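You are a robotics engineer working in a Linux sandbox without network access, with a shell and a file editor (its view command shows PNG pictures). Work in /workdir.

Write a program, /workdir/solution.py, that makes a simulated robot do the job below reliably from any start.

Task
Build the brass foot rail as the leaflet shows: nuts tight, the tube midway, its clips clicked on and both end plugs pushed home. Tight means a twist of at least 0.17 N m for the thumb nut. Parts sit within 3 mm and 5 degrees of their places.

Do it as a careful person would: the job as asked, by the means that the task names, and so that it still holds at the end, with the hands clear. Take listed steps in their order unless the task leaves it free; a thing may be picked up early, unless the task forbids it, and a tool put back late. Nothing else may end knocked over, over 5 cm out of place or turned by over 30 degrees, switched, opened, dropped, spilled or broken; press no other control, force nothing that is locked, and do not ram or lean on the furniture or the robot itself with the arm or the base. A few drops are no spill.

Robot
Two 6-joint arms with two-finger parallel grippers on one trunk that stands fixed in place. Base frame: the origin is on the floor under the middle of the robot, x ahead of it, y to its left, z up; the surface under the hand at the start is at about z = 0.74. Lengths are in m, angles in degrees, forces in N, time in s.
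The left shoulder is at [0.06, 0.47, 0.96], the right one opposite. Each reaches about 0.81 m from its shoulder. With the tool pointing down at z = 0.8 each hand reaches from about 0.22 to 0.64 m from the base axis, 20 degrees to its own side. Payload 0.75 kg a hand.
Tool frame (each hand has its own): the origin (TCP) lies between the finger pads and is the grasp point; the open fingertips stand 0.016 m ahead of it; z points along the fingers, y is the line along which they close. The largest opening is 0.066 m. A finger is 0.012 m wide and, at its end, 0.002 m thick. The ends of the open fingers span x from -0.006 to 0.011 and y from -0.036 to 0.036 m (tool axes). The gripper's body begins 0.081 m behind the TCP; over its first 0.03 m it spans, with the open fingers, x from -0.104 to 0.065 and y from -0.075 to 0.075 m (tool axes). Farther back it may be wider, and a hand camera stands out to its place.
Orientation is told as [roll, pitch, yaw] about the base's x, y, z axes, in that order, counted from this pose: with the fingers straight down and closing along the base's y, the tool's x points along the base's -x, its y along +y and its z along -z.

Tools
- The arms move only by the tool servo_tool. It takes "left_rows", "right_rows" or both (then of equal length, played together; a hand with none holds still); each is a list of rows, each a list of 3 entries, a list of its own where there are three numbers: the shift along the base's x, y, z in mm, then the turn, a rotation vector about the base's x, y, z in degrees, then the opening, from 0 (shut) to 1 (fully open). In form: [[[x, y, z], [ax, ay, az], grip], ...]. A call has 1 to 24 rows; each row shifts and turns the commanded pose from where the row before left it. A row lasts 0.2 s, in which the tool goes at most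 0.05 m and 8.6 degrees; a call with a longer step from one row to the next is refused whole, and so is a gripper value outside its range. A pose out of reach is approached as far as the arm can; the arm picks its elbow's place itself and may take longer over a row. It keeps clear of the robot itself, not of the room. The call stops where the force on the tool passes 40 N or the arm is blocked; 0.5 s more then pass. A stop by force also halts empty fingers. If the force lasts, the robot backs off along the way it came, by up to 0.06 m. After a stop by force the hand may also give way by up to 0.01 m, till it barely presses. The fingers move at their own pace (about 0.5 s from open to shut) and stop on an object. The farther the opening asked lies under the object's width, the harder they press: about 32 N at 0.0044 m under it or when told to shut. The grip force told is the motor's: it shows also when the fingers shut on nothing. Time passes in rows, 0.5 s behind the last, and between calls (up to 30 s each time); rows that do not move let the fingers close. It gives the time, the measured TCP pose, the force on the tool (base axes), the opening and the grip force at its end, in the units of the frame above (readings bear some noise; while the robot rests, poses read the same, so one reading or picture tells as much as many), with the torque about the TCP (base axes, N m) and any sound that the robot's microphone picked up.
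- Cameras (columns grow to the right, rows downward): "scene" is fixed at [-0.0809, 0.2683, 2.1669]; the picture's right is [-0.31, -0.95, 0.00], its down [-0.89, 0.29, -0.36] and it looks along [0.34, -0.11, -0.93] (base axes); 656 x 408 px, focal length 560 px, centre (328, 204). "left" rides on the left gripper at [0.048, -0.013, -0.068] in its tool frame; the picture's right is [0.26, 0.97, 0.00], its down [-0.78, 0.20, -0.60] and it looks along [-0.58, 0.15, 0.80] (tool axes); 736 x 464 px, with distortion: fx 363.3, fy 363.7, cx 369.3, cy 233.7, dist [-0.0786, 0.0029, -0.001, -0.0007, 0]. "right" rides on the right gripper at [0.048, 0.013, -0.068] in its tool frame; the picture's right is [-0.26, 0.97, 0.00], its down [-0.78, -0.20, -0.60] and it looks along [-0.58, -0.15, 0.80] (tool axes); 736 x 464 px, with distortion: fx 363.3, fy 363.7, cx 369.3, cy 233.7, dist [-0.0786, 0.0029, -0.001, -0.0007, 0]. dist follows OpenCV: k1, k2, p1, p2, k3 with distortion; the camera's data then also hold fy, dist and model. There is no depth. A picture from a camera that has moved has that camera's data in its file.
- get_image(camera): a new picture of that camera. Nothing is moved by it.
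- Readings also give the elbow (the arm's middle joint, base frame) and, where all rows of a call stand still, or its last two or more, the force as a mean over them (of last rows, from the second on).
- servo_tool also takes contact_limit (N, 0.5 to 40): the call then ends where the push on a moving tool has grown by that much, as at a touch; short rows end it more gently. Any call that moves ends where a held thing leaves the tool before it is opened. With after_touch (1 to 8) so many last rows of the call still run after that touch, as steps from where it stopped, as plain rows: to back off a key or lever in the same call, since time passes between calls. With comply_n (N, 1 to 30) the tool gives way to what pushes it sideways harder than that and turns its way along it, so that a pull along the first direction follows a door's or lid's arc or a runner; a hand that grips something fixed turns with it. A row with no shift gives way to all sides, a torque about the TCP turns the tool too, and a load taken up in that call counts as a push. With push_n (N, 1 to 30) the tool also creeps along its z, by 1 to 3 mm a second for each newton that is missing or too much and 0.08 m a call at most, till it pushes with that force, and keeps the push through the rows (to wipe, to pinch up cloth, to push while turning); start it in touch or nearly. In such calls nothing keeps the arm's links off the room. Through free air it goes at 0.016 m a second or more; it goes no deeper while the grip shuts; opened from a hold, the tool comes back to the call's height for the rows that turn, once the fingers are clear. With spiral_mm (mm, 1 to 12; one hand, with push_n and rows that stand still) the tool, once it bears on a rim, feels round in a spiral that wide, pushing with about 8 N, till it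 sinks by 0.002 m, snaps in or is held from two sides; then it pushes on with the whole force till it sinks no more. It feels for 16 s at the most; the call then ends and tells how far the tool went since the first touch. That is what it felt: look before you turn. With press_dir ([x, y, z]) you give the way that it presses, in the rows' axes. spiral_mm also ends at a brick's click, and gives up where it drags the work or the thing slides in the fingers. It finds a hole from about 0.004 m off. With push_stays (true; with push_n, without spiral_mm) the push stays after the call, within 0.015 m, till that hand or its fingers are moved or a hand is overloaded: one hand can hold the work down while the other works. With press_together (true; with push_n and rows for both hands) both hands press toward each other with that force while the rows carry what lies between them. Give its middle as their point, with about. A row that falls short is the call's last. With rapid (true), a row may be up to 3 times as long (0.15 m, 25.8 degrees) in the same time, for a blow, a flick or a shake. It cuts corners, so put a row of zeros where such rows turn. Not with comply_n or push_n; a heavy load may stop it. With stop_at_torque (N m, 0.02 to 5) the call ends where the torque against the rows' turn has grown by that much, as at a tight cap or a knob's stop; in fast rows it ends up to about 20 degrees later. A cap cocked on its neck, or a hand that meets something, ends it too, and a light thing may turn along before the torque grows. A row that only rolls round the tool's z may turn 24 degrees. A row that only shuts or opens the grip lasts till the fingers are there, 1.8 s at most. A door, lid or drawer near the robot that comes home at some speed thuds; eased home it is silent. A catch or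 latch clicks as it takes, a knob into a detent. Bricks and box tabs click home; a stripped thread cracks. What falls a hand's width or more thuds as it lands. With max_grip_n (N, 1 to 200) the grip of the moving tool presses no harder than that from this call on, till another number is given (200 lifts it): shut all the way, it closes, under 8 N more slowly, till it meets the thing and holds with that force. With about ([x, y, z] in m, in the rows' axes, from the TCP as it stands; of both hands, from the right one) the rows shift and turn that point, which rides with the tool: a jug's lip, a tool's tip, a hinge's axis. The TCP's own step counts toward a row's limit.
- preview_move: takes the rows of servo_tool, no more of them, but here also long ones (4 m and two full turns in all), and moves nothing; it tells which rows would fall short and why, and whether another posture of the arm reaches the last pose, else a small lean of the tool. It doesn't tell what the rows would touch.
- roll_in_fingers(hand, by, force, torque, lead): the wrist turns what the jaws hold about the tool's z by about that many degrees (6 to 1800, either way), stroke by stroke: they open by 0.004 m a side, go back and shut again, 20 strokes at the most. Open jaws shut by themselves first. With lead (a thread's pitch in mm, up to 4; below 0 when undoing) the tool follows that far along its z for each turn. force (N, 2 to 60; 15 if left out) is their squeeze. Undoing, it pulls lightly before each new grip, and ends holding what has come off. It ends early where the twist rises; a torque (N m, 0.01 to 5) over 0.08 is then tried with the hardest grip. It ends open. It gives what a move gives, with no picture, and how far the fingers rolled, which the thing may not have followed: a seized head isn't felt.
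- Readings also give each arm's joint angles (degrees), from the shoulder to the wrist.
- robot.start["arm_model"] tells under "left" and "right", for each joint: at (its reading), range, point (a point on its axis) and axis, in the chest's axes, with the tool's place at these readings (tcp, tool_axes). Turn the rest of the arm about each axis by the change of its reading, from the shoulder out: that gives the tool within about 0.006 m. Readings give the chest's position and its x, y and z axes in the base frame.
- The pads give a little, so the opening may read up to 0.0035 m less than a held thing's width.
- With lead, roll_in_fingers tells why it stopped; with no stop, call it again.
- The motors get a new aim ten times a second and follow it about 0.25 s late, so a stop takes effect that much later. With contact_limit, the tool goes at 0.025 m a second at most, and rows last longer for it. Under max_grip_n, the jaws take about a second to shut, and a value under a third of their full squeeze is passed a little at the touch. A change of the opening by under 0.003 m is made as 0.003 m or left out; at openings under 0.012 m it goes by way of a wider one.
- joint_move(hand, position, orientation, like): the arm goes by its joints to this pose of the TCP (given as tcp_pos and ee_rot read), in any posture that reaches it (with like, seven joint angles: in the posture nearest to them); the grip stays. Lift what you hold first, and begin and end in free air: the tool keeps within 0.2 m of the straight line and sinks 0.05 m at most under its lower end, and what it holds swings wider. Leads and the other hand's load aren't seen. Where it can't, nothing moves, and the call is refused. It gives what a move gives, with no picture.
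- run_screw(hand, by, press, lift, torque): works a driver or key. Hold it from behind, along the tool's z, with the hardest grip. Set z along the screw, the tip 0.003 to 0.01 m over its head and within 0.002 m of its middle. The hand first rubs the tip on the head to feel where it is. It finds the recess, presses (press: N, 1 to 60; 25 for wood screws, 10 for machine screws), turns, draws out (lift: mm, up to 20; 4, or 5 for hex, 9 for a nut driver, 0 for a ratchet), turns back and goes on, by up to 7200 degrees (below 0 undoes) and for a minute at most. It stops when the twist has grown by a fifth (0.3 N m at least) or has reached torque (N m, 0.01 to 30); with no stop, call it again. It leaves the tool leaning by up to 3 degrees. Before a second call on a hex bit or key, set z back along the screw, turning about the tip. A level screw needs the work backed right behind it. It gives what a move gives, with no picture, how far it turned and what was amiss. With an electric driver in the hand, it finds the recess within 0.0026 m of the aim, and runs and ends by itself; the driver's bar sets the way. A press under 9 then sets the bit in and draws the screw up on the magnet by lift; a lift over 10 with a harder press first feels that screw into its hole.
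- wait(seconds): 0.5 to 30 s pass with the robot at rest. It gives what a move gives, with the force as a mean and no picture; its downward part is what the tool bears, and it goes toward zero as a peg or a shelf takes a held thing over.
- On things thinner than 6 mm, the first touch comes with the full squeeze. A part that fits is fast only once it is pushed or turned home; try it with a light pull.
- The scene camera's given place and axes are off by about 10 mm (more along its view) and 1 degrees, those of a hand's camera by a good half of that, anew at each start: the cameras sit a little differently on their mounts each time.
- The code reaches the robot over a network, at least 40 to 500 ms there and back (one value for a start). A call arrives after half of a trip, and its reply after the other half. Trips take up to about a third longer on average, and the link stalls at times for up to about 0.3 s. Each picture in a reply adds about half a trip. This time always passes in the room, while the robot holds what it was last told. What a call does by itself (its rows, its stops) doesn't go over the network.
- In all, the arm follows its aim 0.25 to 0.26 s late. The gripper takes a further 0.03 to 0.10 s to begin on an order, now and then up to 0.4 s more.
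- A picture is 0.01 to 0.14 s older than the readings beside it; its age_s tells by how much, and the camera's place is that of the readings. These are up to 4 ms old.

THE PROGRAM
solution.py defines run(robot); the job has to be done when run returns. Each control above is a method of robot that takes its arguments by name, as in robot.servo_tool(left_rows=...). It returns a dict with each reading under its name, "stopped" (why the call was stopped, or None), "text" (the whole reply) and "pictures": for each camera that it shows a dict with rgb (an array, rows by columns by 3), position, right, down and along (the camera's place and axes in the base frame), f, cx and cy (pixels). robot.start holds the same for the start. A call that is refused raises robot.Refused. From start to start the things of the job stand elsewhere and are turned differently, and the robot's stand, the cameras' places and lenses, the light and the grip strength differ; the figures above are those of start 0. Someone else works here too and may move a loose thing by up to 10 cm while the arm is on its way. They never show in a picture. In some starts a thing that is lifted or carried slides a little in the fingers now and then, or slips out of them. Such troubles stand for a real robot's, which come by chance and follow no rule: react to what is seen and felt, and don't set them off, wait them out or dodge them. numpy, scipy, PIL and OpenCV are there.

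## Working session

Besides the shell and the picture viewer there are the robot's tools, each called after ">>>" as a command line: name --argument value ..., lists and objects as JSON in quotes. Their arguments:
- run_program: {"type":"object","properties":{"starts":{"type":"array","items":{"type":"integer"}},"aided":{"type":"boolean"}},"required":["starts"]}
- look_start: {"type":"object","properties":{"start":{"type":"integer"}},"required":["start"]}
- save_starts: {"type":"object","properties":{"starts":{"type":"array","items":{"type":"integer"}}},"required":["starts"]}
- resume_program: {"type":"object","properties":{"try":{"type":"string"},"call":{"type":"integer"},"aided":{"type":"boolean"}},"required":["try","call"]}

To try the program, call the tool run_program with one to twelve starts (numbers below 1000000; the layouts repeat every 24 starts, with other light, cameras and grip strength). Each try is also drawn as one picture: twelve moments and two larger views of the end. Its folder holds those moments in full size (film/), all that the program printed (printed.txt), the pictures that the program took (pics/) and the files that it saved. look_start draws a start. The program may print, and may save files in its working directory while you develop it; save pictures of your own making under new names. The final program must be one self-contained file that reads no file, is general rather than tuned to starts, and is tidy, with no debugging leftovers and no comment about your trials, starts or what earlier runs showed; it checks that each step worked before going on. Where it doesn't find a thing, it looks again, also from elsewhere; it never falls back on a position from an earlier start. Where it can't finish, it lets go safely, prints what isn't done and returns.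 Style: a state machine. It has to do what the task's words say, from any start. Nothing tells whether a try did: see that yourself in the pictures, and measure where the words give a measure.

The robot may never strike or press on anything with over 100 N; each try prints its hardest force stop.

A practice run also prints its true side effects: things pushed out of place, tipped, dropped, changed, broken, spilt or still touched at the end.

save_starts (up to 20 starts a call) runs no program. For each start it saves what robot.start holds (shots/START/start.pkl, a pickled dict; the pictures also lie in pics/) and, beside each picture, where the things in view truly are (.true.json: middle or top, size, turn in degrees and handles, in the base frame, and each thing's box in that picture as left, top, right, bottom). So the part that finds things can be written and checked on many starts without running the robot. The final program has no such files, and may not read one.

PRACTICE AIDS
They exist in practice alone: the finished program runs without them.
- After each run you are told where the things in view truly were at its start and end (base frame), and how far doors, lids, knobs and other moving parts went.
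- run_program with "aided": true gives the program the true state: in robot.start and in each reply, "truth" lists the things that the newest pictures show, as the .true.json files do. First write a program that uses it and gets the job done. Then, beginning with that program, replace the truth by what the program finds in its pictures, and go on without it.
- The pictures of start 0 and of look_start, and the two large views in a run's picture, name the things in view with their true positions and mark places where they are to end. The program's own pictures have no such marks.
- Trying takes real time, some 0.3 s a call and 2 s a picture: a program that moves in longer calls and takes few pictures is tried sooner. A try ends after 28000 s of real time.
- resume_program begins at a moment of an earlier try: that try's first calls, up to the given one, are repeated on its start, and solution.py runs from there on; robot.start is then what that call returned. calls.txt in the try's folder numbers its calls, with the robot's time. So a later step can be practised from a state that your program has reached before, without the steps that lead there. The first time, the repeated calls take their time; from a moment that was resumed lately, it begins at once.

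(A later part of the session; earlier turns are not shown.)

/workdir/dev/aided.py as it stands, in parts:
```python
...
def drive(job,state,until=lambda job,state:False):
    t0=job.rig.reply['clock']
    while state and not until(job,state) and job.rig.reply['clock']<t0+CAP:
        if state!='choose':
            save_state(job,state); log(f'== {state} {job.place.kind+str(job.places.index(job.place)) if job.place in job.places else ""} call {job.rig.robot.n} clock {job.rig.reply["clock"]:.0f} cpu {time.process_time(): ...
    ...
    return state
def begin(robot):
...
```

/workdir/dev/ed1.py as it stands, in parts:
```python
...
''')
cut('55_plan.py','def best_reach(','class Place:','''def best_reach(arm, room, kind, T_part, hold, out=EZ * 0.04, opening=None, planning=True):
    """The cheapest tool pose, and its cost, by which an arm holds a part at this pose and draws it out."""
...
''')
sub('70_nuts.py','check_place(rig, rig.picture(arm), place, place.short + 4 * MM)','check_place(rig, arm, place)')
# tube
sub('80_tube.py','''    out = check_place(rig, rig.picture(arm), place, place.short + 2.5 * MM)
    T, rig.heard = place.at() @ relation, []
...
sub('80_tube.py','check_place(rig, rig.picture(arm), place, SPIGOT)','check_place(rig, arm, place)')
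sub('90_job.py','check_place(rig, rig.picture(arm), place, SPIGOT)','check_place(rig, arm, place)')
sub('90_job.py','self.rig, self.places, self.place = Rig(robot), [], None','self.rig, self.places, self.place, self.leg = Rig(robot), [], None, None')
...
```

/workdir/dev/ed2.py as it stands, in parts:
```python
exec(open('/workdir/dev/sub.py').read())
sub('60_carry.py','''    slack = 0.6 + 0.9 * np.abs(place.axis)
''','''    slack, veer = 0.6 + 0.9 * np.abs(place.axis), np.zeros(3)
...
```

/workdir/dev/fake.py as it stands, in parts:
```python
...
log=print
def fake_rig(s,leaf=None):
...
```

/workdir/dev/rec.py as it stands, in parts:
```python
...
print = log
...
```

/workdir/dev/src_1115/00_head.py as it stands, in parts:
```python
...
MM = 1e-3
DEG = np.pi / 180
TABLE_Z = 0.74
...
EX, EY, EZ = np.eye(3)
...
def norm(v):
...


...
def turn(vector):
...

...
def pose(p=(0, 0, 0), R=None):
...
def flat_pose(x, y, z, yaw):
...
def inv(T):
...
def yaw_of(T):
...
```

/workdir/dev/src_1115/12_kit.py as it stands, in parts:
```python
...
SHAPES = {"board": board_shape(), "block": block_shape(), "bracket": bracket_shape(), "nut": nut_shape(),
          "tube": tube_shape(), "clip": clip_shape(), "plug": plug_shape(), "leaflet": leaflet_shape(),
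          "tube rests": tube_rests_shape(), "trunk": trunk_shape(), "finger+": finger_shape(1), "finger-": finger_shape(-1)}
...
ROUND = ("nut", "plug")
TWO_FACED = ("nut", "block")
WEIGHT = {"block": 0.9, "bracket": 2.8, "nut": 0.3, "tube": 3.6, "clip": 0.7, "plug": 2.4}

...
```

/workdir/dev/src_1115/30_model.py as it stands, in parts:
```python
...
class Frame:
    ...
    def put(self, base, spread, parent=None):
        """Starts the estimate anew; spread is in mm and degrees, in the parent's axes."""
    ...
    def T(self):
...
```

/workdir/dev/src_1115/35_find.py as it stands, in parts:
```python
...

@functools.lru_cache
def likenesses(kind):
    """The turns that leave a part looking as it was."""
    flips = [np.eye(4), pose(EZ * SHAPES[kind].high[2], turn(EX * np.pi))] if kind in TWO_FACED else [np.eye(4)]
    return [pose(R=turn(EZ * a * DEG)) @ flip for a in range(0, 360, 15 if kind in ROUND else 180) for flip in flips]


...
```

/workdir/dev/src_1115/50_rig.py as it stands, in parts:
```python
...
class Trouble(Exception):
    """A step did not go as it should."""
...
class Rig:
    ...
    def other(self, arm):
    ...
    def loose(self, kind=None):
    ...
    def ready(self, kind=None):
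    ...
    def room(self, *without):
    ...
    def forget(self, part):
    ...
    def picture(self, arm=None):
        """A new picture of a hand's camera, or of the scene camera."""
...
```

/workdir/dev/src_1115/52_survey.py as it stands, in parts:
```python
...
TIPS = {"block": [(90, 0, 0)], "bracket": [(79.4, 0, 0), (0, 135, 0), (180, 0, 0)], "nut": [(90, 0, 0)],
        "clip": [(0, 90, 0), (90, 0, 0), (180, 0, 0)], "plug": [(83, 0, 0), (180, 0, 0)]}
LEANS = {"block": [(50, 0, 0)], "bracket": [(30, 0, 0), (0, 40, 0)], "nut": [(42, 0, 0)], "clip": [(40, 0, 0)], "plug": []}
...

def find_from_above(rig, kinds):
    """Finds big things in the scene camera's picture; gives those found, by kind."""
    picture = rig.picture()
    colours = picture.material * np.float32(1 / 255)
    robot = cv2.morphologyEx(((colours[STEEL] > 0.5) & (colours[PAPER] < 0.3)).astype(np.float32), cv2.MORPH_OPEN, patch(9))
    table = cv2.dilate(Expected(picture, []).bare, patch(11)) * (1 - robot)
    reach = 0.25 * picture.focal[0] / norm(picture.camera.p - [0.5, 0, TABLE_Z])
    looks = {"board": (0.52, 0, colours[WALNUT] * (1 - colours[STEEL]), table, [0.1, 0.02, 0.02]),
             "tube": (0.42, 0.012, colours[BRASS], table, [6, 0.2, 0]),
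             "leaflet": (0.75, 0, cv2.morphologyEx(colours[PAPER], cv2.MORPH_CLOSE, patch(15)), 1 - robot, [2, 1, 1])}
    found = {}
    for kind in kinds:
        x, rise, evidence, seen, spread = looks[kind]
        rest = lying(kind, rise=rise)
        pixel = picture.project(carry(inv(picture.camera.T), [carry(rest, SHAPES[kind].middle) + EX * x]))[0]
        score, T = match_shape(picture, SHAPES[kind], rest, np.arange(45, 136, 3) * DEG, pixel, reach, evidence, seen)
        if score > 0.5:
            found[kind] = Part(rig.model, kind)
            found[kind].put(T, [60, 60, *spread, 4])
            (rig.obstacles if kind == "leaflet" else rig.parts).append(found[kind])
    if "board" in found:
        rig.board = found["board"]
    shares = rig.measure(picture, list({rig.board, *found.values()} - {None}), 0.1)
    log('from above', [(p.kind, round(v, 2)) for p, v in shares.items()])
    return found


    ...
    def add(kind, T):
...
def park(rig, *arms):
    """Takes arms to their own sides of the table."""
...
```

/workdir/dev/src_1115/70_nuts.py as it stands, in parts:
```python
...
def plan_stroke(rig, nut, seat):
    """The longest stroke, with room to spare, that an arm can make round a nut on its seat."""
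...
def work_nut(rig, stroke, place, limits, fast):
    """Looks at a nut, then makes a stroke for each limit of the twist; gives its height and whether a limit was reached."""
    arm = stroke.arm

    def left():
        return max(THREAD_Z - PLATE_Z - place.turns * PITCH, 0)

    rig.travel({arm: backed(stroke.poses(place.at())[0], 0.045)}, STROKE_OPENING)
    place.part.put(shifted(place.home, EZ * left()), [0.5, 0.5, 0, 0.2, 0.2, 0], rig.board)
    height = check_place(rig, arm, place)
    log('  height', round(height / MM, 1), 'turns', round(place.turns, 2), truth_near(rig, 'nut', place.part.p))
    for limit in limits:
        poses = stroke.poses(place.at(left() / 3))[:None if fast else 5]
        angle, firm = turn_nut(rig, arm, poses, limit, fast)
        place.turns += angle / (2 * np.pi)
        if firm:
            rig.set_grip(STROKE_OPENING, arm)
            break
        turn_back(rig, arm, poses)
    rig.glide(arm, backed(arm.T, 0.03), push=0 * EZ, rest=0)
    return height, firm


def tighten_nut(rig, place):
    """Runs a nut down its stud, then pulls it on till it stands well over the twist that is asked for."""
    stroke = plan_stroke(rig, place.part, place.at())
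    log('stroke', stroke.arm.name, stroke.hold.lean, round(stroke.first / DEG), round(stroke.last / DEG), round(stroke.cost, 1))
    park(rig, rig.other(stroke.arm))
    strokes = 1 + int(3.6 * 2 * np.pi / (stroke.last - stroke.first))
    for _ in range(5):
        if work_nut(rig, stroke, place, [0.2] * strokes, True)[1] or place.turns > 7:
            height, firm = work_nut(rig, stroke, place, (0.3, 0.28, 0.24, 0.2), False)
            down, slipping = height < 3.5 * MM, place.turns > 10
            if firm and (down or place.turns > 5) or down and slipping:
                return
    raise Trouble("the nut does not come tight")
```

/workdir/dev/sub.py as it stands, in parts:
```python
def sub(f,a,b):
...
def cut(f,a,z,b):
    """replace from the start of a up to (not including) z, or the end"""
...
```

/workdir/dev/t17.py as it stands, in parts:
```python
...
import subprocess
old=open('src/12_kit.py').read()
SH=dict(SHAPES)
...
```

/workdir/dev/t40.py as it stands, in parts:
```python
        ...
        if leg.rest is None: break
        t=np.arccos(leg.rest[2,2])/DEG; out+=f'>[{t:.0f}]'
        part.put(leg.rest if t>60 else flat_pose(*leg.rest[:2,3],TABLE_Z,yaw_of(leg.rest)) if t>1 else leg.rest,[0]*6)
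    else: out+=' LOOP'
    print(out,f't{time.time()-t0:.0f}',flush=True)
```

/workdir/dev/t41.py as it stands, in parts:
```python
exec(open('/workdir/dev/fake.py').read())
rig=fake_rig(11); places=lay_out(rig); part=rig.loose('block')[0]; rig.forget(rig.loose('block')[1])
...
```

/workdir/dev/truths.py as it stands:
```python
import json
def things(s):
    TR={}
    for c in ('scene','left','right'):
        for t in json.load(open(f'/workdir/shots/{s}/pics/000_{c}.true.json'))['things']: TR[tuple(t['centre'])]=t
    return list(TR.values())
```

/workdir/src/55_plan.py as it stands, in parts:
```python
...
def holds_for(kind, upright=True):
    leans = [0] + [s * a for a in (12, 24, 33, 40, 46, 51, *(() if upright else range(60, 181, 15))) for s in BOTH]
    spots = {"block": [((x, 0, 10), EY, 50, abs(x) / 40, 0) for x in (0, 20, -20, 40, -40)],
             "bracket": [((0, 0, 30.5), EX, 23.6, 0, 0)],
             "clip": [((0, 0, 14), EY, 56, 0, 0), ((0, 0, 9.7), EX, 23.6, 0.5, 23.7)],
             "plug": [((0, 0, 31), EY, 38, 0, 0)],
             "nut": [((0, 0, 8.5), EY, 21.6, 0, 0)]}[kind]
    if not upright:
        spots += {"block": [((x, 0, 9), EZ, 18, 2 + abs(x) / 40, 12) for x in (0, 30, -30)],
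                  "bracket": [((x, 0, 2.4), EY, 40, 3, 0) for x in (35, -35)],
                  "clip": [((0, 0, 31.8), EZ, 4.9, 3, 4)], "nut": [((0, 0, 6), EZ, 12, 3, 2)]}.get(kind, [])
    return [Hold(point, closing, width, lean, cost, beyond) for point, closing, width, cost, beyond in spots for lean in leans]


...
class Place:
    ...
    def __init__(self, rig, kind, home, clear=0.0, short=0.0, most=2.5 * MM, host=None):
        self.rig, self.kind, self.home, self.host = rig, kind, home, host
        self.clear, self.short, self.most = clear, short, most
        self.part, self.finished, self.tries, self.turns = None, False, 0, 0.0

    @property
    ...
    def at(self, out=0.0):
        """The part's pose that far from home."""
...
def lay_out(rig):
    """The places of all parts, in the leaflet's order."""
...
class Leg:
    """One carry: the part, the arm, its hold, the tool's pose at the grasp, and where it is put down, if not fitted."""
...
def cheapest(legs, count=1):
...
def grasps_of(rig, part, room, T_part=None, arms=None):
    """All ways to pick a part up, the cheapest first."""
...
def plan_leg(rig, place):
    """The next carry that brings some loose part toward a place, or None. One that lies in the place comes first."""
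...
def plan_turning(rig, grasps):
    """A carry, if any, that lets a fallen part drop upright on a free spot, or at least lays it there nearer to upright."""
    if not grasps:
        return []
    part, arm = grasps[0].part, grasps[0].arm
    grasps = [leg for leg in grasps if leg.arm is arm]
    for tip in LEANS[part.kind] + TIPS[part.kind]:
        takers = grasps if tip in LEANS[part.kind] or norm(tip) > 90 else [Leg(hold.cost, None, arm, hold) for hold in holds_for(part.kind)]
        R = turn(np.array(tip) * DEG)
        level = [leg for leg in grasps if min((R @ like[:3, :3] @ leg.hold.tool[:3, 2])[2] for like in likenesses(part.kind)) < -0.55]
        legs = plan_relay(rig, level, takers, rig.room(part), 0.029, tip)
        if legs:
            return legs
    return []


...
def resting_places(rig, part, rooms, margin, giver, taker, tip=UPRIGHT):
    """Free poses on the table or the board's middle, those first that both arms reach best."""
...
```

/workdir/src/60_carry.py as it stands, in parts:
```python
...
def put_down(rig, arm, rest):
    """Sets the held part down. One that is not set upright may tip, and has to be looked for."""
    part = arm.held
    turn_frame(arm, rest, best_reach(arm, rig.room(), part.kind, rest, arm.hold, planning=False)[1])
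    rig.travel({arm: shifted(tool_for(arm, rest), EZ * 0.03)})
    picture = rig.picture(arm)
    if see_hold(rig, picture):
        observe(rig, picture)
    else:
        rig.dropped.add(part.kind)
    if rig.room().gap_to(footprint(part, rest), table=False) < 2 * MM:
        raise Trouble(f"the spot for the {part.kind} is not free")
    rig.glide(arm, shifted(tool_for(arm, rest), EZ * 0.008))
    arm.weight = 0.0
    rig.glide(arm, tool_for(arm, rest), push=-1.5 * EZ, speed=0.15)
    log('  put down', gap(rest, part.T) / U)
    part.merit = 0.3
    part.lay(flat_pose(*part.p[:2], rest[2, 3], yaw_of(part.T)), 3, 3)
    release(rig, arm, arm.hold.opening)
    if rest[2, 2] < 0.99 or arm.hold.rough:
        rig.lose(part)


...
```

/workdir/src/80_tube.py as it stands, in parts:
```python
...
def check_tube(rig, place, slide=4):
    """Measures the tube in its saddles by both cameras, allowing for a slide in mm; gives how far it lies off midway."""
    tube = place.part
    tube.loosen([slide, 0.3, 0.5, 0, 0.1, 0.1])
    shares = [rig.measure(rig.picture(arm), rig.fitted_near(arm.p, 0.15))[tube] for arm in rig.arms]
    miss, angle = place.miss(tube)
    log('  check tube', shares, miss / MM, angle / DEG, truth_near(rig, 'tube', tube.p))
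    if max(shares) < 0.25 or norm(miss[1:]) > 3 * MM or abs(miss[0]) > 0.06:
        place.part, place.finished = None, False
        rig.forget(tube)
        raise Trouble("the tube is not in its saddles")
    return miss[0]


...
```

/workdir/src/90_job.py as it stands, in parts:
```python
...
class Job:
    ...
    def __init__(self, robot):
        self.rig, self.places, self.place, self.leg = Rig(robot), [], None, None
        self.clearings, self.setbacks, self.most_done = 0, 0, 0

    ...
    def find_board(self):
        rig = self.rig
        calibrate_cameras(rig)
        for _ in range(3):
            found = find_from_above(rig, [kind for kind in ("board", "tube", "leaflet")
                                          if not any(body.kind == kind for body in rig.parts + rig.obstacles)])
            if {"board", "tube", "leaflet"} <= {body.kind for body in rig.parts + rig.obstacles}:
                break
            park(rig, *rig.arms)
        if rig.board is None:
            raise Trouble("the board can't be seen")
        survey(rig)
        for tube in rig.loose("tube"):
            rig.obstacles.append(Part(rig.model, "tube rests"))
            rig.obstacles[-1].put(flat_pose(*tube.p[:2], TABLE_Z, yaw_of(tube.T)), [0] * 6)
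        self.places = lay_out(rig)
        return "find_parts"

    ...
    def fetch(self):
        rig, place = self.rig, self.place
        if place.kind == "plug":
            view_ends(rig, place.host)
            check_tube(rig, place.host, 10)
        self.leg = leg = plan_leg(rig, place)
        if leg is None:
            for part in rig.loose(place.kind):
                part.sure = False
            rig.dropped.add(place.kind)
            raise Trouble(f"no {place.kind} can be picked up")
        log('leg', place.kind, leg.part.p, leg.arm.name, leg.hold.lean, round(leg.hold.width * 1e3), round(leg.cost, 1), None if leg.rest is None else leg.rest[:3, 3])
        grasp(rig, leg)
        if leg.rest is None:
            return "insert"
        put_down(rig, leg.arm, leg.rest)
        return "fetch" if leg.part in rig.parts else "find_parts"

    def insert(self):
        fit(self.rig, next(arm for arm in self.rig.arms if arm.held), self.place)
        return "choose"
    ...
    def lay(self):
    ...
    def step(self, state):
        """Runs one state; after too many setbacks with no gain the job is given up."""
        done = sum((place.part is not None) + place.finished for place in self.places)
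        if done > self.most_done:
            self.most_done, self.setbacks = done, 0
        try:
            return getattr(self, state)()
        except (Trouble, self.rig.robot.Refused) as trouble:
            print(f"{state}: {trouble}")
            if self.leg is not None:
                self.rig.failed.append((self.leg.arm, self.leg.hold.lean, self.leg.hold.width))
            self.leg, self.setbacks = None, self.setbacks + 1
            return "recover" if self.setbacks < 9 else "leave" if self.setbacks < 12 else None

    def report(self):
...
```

```bash
cd /workdir; cat > /tmp/ed.py <<'E'
exec(open('/workdir/dev/sub.py').read())
sub('12_kit.py','''TWO_FACED = ("nut", "block")
''','')
sub('35_find.py','''    """The turns that leave a part looking as it was."""
    flips = [np.eye(4), pose(EZ * SHAPES[kind].high[2], turn(EX * np.pi))] if kind in TWO_FACED else [np.eye(4)]
''','''    """The turns that leave a part as it was."""
    flips = [np.eye(4), turned_over(kind)] if kind == "block" else [np.eye(4)]
''')
sub('35_find.py','''@functools.lru_cache
def likenesses''','''def turned_over(kind):
    return pose(EZ * SHAPES[kind].high[2], turn(EX * np.pi))


@functools.lru_cache
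def likenesses''')
sub('55_plan.py','''                  "clip": [((0, 0, 31.8), EZ, 4.9, 3, 4)], "nut": [((0, 0, 6), EZ, 12, 3, 2)]}.get(kind, [])''',
'''                  "clip": [((0, 0, 31.8), EZ, 4.9, 3, 4)],
                  "nut": [((0, 0, 2.8), EY, 21.6, 0.3, 0), ((0, 0, 6), EZ, 12, 3, 2)]}.get(kind, [])''')
sub('55_plan.py','''    for tip in LEANS[part.kind] + TIPS[part.kind]:
        takers =''','''    for tip in LEANS[part.kind] + TIPS[part.kind] + [(180, 0, 0)] * (part.kind == "nut"):
        takers =''')
sub('55_plan.py','''        self.part, self.finished, self.tries, self.turns = None, False, 0, 0.0
''','''        self.part, self.finished, self.tries, self.turns, self.sank = None, False, 0, 0.0, False
''')
sub('60_carry.py','''    """Sets the held part down. One that is not set upright may tip, and has to be looked for."""''','''    """Sets the held part down. One that is left to tip over, or was gripped roughly, has to be looked for."""''')
sub('60_carry.py','''    part.lay(flat_pose(*part.p[:2], rest[2, 3], yaw_of(part.T)), 3, 3)''','''    part.lay(pose((*part.p[:2], rest[2, 3]), turn(EZ * yaw_of(part.T @ inv(rest))) @ rest[:3, :3]), 3, 3)''')
sub('60_carry.py','''    if rest[2, 2] < 0.99 or arm.hold.rough:''','''    if 0.5 < rest[2, 2] < 0.99 or arm.hold.rough:''')
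cut('70_nuts.py','''def tighten_nut(rig, place):''',None,'''def tighten_nut(rig, place):
    """Runs a nut down its stud, then pulls it on till it stands well over the twist that is asked for.

    One that has sunk to the plate unturned, and spins there, is upside down: it counts as loose again.
    """
    stroke = plan_stroke(rig, place.part, place.at())
    log('stroke', stroke.arm.name, stroke.hold.lean, round(stroke.first / DEG), round(stroke.last / DEG), round(stroke.cost, 1))
    park(rig, rig.other(stroke.arm))
    strokes = 1 + int(3.6 * 2 * np.pi / (stroke.last - stroke.first))
    for _ in range(5):
        if work_nut(rig, stroke, place, [0.2] * strokes, True)[1] or place.turns > 7:
            height, firm = work_nut(rig, stroke, place, (0.3, 0.28, 0.24, 0.2, 0.18), False)
            if firm and (height < 3.5 * MM or place.turns > 8):
                return
            if place.sank and not firm and place.turns > 7.5:
                place.part.put(place.at() @ turned_over("nut"), [0.5, 0.5, 0.5, 0.3, 0.3, 0])
                place.part = None
                rig.dropped.add("nut")
                raise Trouble("the nut is upside down")
    raise Trouble("the nut does not come tight")
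''')
sub('70_nuts.py','''    log('  height',''','''    if not place.turns:
        place.sank = height < 4.4 * MM
    log('  height',''')
sub('90_job.py','''        self.clearings, self.setbacks, self.most_done = 0, 0, 0''','''        self.clearings, self.relays, self.setbacks, self.most_done = 0, 0, 0, 0''')
sub('90_job.py','''        put_down(rig, leg.arm, leg.rest)
        return "fetch" if''','''        put_down(rig, leg.arm, leg.rest)
        self.relays += 1
        if self.relays % 5 == 0:
            raise Trouble(f"the {place.kind} gets no nearer to its place")
        return "fetch" if''')
sub('90_job.py','''self.most_done, self.setbacks = done, 0''','''self.most_done, self.relays, self.setbacks = done, 0, 0''')
E
python3 /tmp/ed.py; cat > dev/t53.py <<'E'
# flipped nut on each stud: plans
exec(open('/workdir/dev/fake.py').read())
for s in map(int,sys.argv[1:]):
  for k in range(4,8):
    rig=fake_rig(s); places=lay_out(rig); t0=time.time(); target=places[k]
    for place in places[:k]:
        part=rig.loose(place.kind)[0]; part.put(place.home,[0]*6,rig.board); place.part=part
    for p in rig.loose('nut')[1:]: rig.forget(p)
    part=rig.loose('nut')[0]; part.put(target.at()@turned_over('nut'),[0]*6); out=f'{s} nut{k}: '
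    for i in range(5):
        leg=plan_leg(rig,target)
        if leg is None: out+='NONE'; break
        out+=f'{leg.arm.name[0]}{leg.hold.lean}w{leg.hold.width/MM:.0f}{"R"*leg.hold.rough}/{leg.cost:.0f}'
        if leg.rest is None: break
        t=np.arccos(leg.rest[2,2])/DEG; out+=f'>[{t:.0f}]'
        part.put(leg.rest if t>60 else flat_pose(*leg.rest[:2,3],TABLE_Z,yaw_of(leg.rest)) if t>1 else leg.rest,[0]*6)
    else: out+=' LOOP'
    print(out,f't{time.time()-t0:.0f}',flush=True)
E
export OMP_NUM_THREADS=1; (python3 dev/t53.py 9 0 10 > /tmp/a.txt 2>&1 & python3 dev/t53.py 13 7 11 > /tmp/b.txt 2>&1; wait); cat /tmp/a.txt /tmp/b.txt
```

```text
9 nut4: r-120w22/9>[90]r40w22/3 t4
9 nut5: r180w22/11>[180]r135w22/8>[90]r-51w22/3 t7
9 nut6: l-120w22/10>[90]l40w22/3 t4
9 nut7: l-120w22/9>[90]l40w22/2 t4
0 nut4: r-120w22/9>[90]r40w22/2 t4
0 nut5: l-24w21R/9>[180]l-165w22/8>[180]l-165w22/8>[180]l-165w22/8>[180]l-165w22/8>[180] LOOP t22
0 nut6: l-120w22/10>[90]l46w22/3 t4
0 nut7: l-120w22/8>[90]l46w22/2 t4
10 nut4: r-120w22/8>[90]r40w22/2 t3
10 nut5: r36w22R/9>[180]l135w22/7>[90]l-46w22/6>[0]r33w22/2 t13
10 nut6: l-48w22R/10>[180]l-135w22/7>[90]l46w22/4 t7
10 nut7: l-120w22/8>[90]l40w22/2 t3
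13 nut4: r-120w22/9>[90]r40w22/3 t3
13 nut5: l-36w21R/9>[180]l135w22/7>[90]l46w22/3 t12
13 nut6: l-165w22/11>[180]l-135w22/7>[90]l40w22/2 t6
13 nut7: l-120w22/8>[90]l40w22/2 t4
7 nut4: r-120w22/8>[90]r40w22/2 t3
7 nut5: r-120w22/11>[90]r40w22/2 t3
7 nut6: r-36w21R/9>[180]l-135w22/9>[90]l46w22/5 t13
7 nut7: l-120w22/8>[90]l40w22/2 t3
11 nut4: r-120w22/9>[90]r40w22/2 t3
11 nut5: l-165w22/12>[180]l-165w22/8>[180]l-165w22/8>[180]l-165w22/8>[180]l-165w22/8>[180] LOOP t10
11 nut6: l-120w22/10>[90]l40w22/2 t5
11 nut7: l-120w22/8>[90]l40w22/2 t5
```

```bash
cd /workdir; cat > /tmp/t.py <<'E'
exec(open('/workdir/dev/fake.py').read())
rig=fake_rig(11); places=lay_out(rig); k=5; target=places[k]
for place in places[:k]:
    part=rig.loose(place.kind)[0]; part.put(place.home,[0]*6,rig.board); place.part=part
for p in rig.loose('nut')[1:]: rig.forget(p)
part=rig.loose('nut')[0]; part.put(target.at()@turned_over('nut'),[0]*6)
leg=plan_leg(rig,target); part.put(leg.rest,[0]*6); print(leg.rest[:3,3])
g=grasps_of(rig,part,rig.room(part)); print([(l.arm.name[0],l.hold.lean,round(l.cost,1)) for l in g])
rests=list(resting_places(rig,part,[rig.room(part)],.029,g[0].arm,g[0].arm,(90,0,0))); print(len(rests),np.unique(np.array([r[:2,3] for r in rests]).round(1),axis=0))
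E
OMP_NUM_THREADS=1 python3 /tmp/t.py
```

```text
[0.4  0.18 0.75]
[('l', -165, 2.3), ('l', -180, 2.3), ('l', 180, 2.3), ('l', -150, 2.3), ('l', 165, 2.4), ('l', 150, 2.6)]
255 [[0.2 0.1]
 [0.3 0.1]
 [0.4 0.1]
 [0.4 0.2]
 [0.5 0.4]
 [0.5 0.5]]
```

```bash
cd /workdir; cat > /tmp/ed.py <<'E'
exec(open('/workdir/dev/sub.py').read())
sub('55_plan.py','''        takers = grasps if tip in LEANS[part.kind] or norm(tip) > 90 else [Leg(hold.cost, None, arm, hold) for hold in holds_for(part.kind)]
''','''        holds = [hold for hold in holds_for(part.kind, False) if 30 < norm(tip) - abs(hold.lean) < 65]
        takers = grasps if tip in LEANS[part.kind] else cheapest((Leg(hold.cost, None, arm, hold) for hold in holds), 20)
''')
sub('60_carry.py','''or arm.hold.rough:''','''or arm.hold.rough and rest[2, 2] > -0.99:''')
sub('60_carry.py','''One that is left to tip over, or was gripped roughly, has to be looked for."""''','''One that is left to tip over, or may have turned in a rough grip, has to be looked for."""''')
E
python3 /tmp/ed.py; export OMP_NUM_THREADS=1; (python3 dev/t53.py 0 11 4 > /tmp/a.txt 2>&1 & timeout 250 python3 dev/t40.py 1 30 > /tmp/b.txt 2>&1; wait); cat /tmp/a.txt /tmp/b.txt
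```

```text
0 nut4: r-120w22/9>[90]r40w22/2 t3
0 nut5: l-24w21R/9>[180]l-165w22/8>[180]l135w22/8>[90]l-51w22/4 t33
0 nut6: l-120w22/10>[90]l46w22/3 t4
0 nut7: l-120w22/8>[90]l46w22/2 t4
11 nut4: r-120w22/9>[90]r40w22/3 t3
11 nut5: l-165w22/10>[180]l-135w22/7>[90]l40w22/2 t17
11 nut6: l-120w22/10>[90]l46w22/2 t5
11 nut7: l-120w22/8>[90]l40w22/2 t4
4 nut4: r-120w22/8>[90]r40w22/2 t3
4 nut5: r-24w22R/10>[180]l135w22/10>[90]l51w22/5 t13
4 nut6: l-165w22/11>[180]l135w22/8>[90]l-51w22/3 t6
4 nut7: l-120w22/8>[90]l40w22/2 t4
11 block (90, 0, 0) at [0.01 0.12 0.04] tilt 0: l0w18/7>[50]l0w50/1 t4
 6 bracket (79.4, 0, 0) at [-0.    0.04  0.04] tilt 0: r33w24/4>[0]l-12w24/0 t1
23 bracket (0, 135, 0) at [-0.11 -0.08  0.05] tilt 0: l-150w24/11>[135]l-90w40/14>[40]l0w24/0 t2
19 bracket (180, 0, 0) at [-0.1  -0.24  0.05] tilt 0: r-135w24/7>[79]r24w24/1 t1
12 nut (90, 0, 0) at [-0.12 -0.06  0.01] tilt 0: r-75w22/6 t1
19 clip (0, 90, 0) at [-0.07  0.1   0.03] tilt 0: l120w56/7>[90]l-46w56/6>[0]r-33w56/2 t1
 8 clip (90, 0, 0) at [-0.03  0.26  0.03] tilt 0: l90w24/11>[40]l0w56/1 t1
 0 clip (180, 0, 0) at [0.08 0.3  0.03] tilt 0: l120w24/8>[90]l-40w24/6>[0]r-24w56/1 t1
 0 plug (83, 0, 0) at [-0.01 -0.3   0.01] tilt 0: r-40w38/2 t0
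 1 plug (180, 0, 0) at [ 0.06 -0.25  0.04] tilt 0: r-135w38/7>[83]r33w38/5>[0]l0w38/0 t6
 3 nut (90, 0, 0) at [-0.07 -0.07  0.01] tilt 0: r-12w22/6>[90]r90w22/9>[42]r-12w22/0 t23
 3 clip (0, 90, 0) at [-0.1   0.18  0.01] tilt 0: l-105w56/6>[90]r51w56/3 t1
19 plug (83, 0, 0) at [ 0.   -0.34  0.01] tilt 0: r33w38/5>[0]l-12w38/1 t1
12 block (0, 0, 0) at [0.02 0.15 0.04] tilt 16: r-46w50/4 t0
21 bracket (0, 0, 0) at [ 0.02 -0.24  0.02] tilt 19: r-12w24/1 t0
22 block (90, 0, 0) at [-0.04  0.2   0.04] tilt 0: l24w18/8>[50]l0w50/1 t8
 8 bracket (79.4, 0, 0) at [ 0.04 -0.28  0.02] tilt 0: r-90w24/6>[79]r-33w24/1 t1
18 bracket (0, 135, 0) at [ 0.09 -0.27  0.05] tilt 0: r90w40/14>[40]r33w24/2 t2
 3 bracket (180, 0, 0) at [ 0.04 -0.34  0.05] tilt 0: r-180w24/10>[135]r90w40/14>[40]r0w24/3>[0]l0w24/0 t3
 5 nut (90, 0, 0) at [-0.05  0.01  0.03] tilt 0: l-90w22/9>[42]l0w22/0 t19
 2 clip (0, 90, 0) at [0.12 0.38 0.01] tilt 0: l40w56/3 t0
 8 clip (90, 0, 0) at [-0.05  0.34  0.03] tilt 0: l-51w24/6>[0]l0w56/1 t0
 2 clip (180, 0, 0) at [0.14 0.37 0.03] tilt 0: l135w56/8>[90]l40w56/3 t1
14 plug (83, 0, 0) at [ 0.1  -0.18  0.01] tilt 0: NONE grasps 0 t1
22 plug (180, 0, 0) at [ 0.07 -0.26  0.04] tilt 0: r-135w38/6>[83]r33w38/4>[0]l0w38/0 t3
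15 nut (90, 0, 0) at [-0.1  -0.02  0.01] tilt 0: l-60w22/5 t1
 1 clip (0, 90, 0) at [-0.11  0.09  0.01] tilt 0: r-105w56/6>[90]r51w56/3 t1
 8 plug (83, 0, 0) at [ 0.06 -0.34  0.01] tilt 0: r-90w38/6>[83]r33w38/4>[0]l0w38/0 t3
 8 block (0, 0, 0) at [-0.07  0.09  0.02] tilt 13: l0w50/8>[0]r0w50/4 t5
14 bracket (0, 0, 0) at [-0.07 -0.07  0.03] tilt 21: l0w24/0 t0
```

```bash
cd /workdir; cat > /tmp/ed.py <<'E'
exec(open('/workdir/dev/sub.py').read())
sub('80_tube.py','''        place.part, place.finished = None, False
        rig.forget(tube)
''','''        if all(part.is_loose for part in rig.parts if part.kind == "clip"):
            place.part, place.finished = None, False
            rig.forget(tube)
''')
sub('90_job.py','''        except (Trouble, self.rig.robot.Refused) as trouble:
''','''        except Exception as trouble:
            if not isinstance(trouble, Trouble): log('Traceback', __import__('traceback').format_exc())
''')
sub('90_job.py','''            found = find_from_above(rig, [kind for kind in ("board", "tube", "leaflet")
                                          if not any(body.kind == kind for body in rig.parts + rig.obstacles)])
            if {"board", "tube", "leaflet"} <= {body.kind for body in rig.parts + rig.obstacles}:
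                break
''','''            find_from_above(rig, unseen(rig))
            if not unseen(rig):
                break
''')
sub('52_survey.py','''def find_from_above(rig, kinds):
    """Finds big things in the scene camera's picture; gives those found, by kind."""''','''def unseen(rig):
    return [kind for kind in ("board", "tube", "leaflet") if all(body.kind != kind for body in rig.parts + rig.obstacles)]


def find_from_above(rig, kinds):
    """Finds big things in the scene camera's picture."""''')
sub('52_survey.py','''    log('from above', [(p.kind, round(v, 2)) for p, v in shares.items()])
    return found
''','''    log('from above', [(p.kind, round(v, 2)) for p, v in shares.items()])
''')
E
python3 /tmp/ed.py
cat > dev/e22.py <<'E'
CAP=4000
def run(robot):
    job,state=begin(robot); rig=job.rig; S={}
    k=int(abs(robot.start['right_tcp_pos'][0]+robot.start['left_tcp_pos'][1])*1e5)
    def until(job,state):
        if job.places and 'order' not in S:
            S['order']=1
            if rig.board.p[0]<.54:
                job.places.insert(7,job.places.pop(4+k%4)); S['flip']=1
        if state=='fetch' and S.get('flip') and job.place is job.places[7] and len(rig.ready('nut'))==1 and rig.ready('nut')[0].stands_on_table:
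            p=rig.ready('nut')[0]; p.put(p.T@turned_over('nut'),[1,1,.2,.1,.1,0]); S['flip']=0; rig.dropped.add('nut'); log('FLIP for stud',job.place.home[0,3])
        return False
    drive(job,state,until); job.report()
E
python3 dev/lint.py | grep -v "unused local"; python3 dev/build.py dev/e22.py; cp -r src dev/src_1215
```

```text
undefined STATE in begin
unused globals ['_time']
unknown attrs {'reshape'}
```

```bash
cd /workdir && ls && tail -40 dev/e22.py && wc -l solution.py && python3 -m py_compile solution.py && echo ok
```

```text
dev
pics
runs
shots
solution.py
src
start0
v
CAP=4000
def run(robot):
    job,state=begin(robot); rig=job.rig; S={}
    k=int(abs(robot.start['right_tcp_pos'][0]+robot.start['left_tcp_pos'][1])*1e5)
    def until(job,state):
        if job.places and 'order' not in S:
            S['order']=1
            if rig.board.p[0]<.54:
                job.places.insert(7,job.places.pop(4+k%4)); S['flip']=1
        if state=='fetch' and S.get('flip') and job.place is job.places[7] and len(rig.ready('nut'))==1 and rig.ready('nut')[0].stands_on_table:
            p=rig.ready('nut')[0]; p.put(p.T@turned_over('nut'),[1,1,.2,.1,.1,0]); S['flip']=0; rig.dropped.add('nut'); log('FLIP for stud',job.place.home[0,3])
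        return False
    drive(job,state,until); job.report()
2809 solution.py
ok
```

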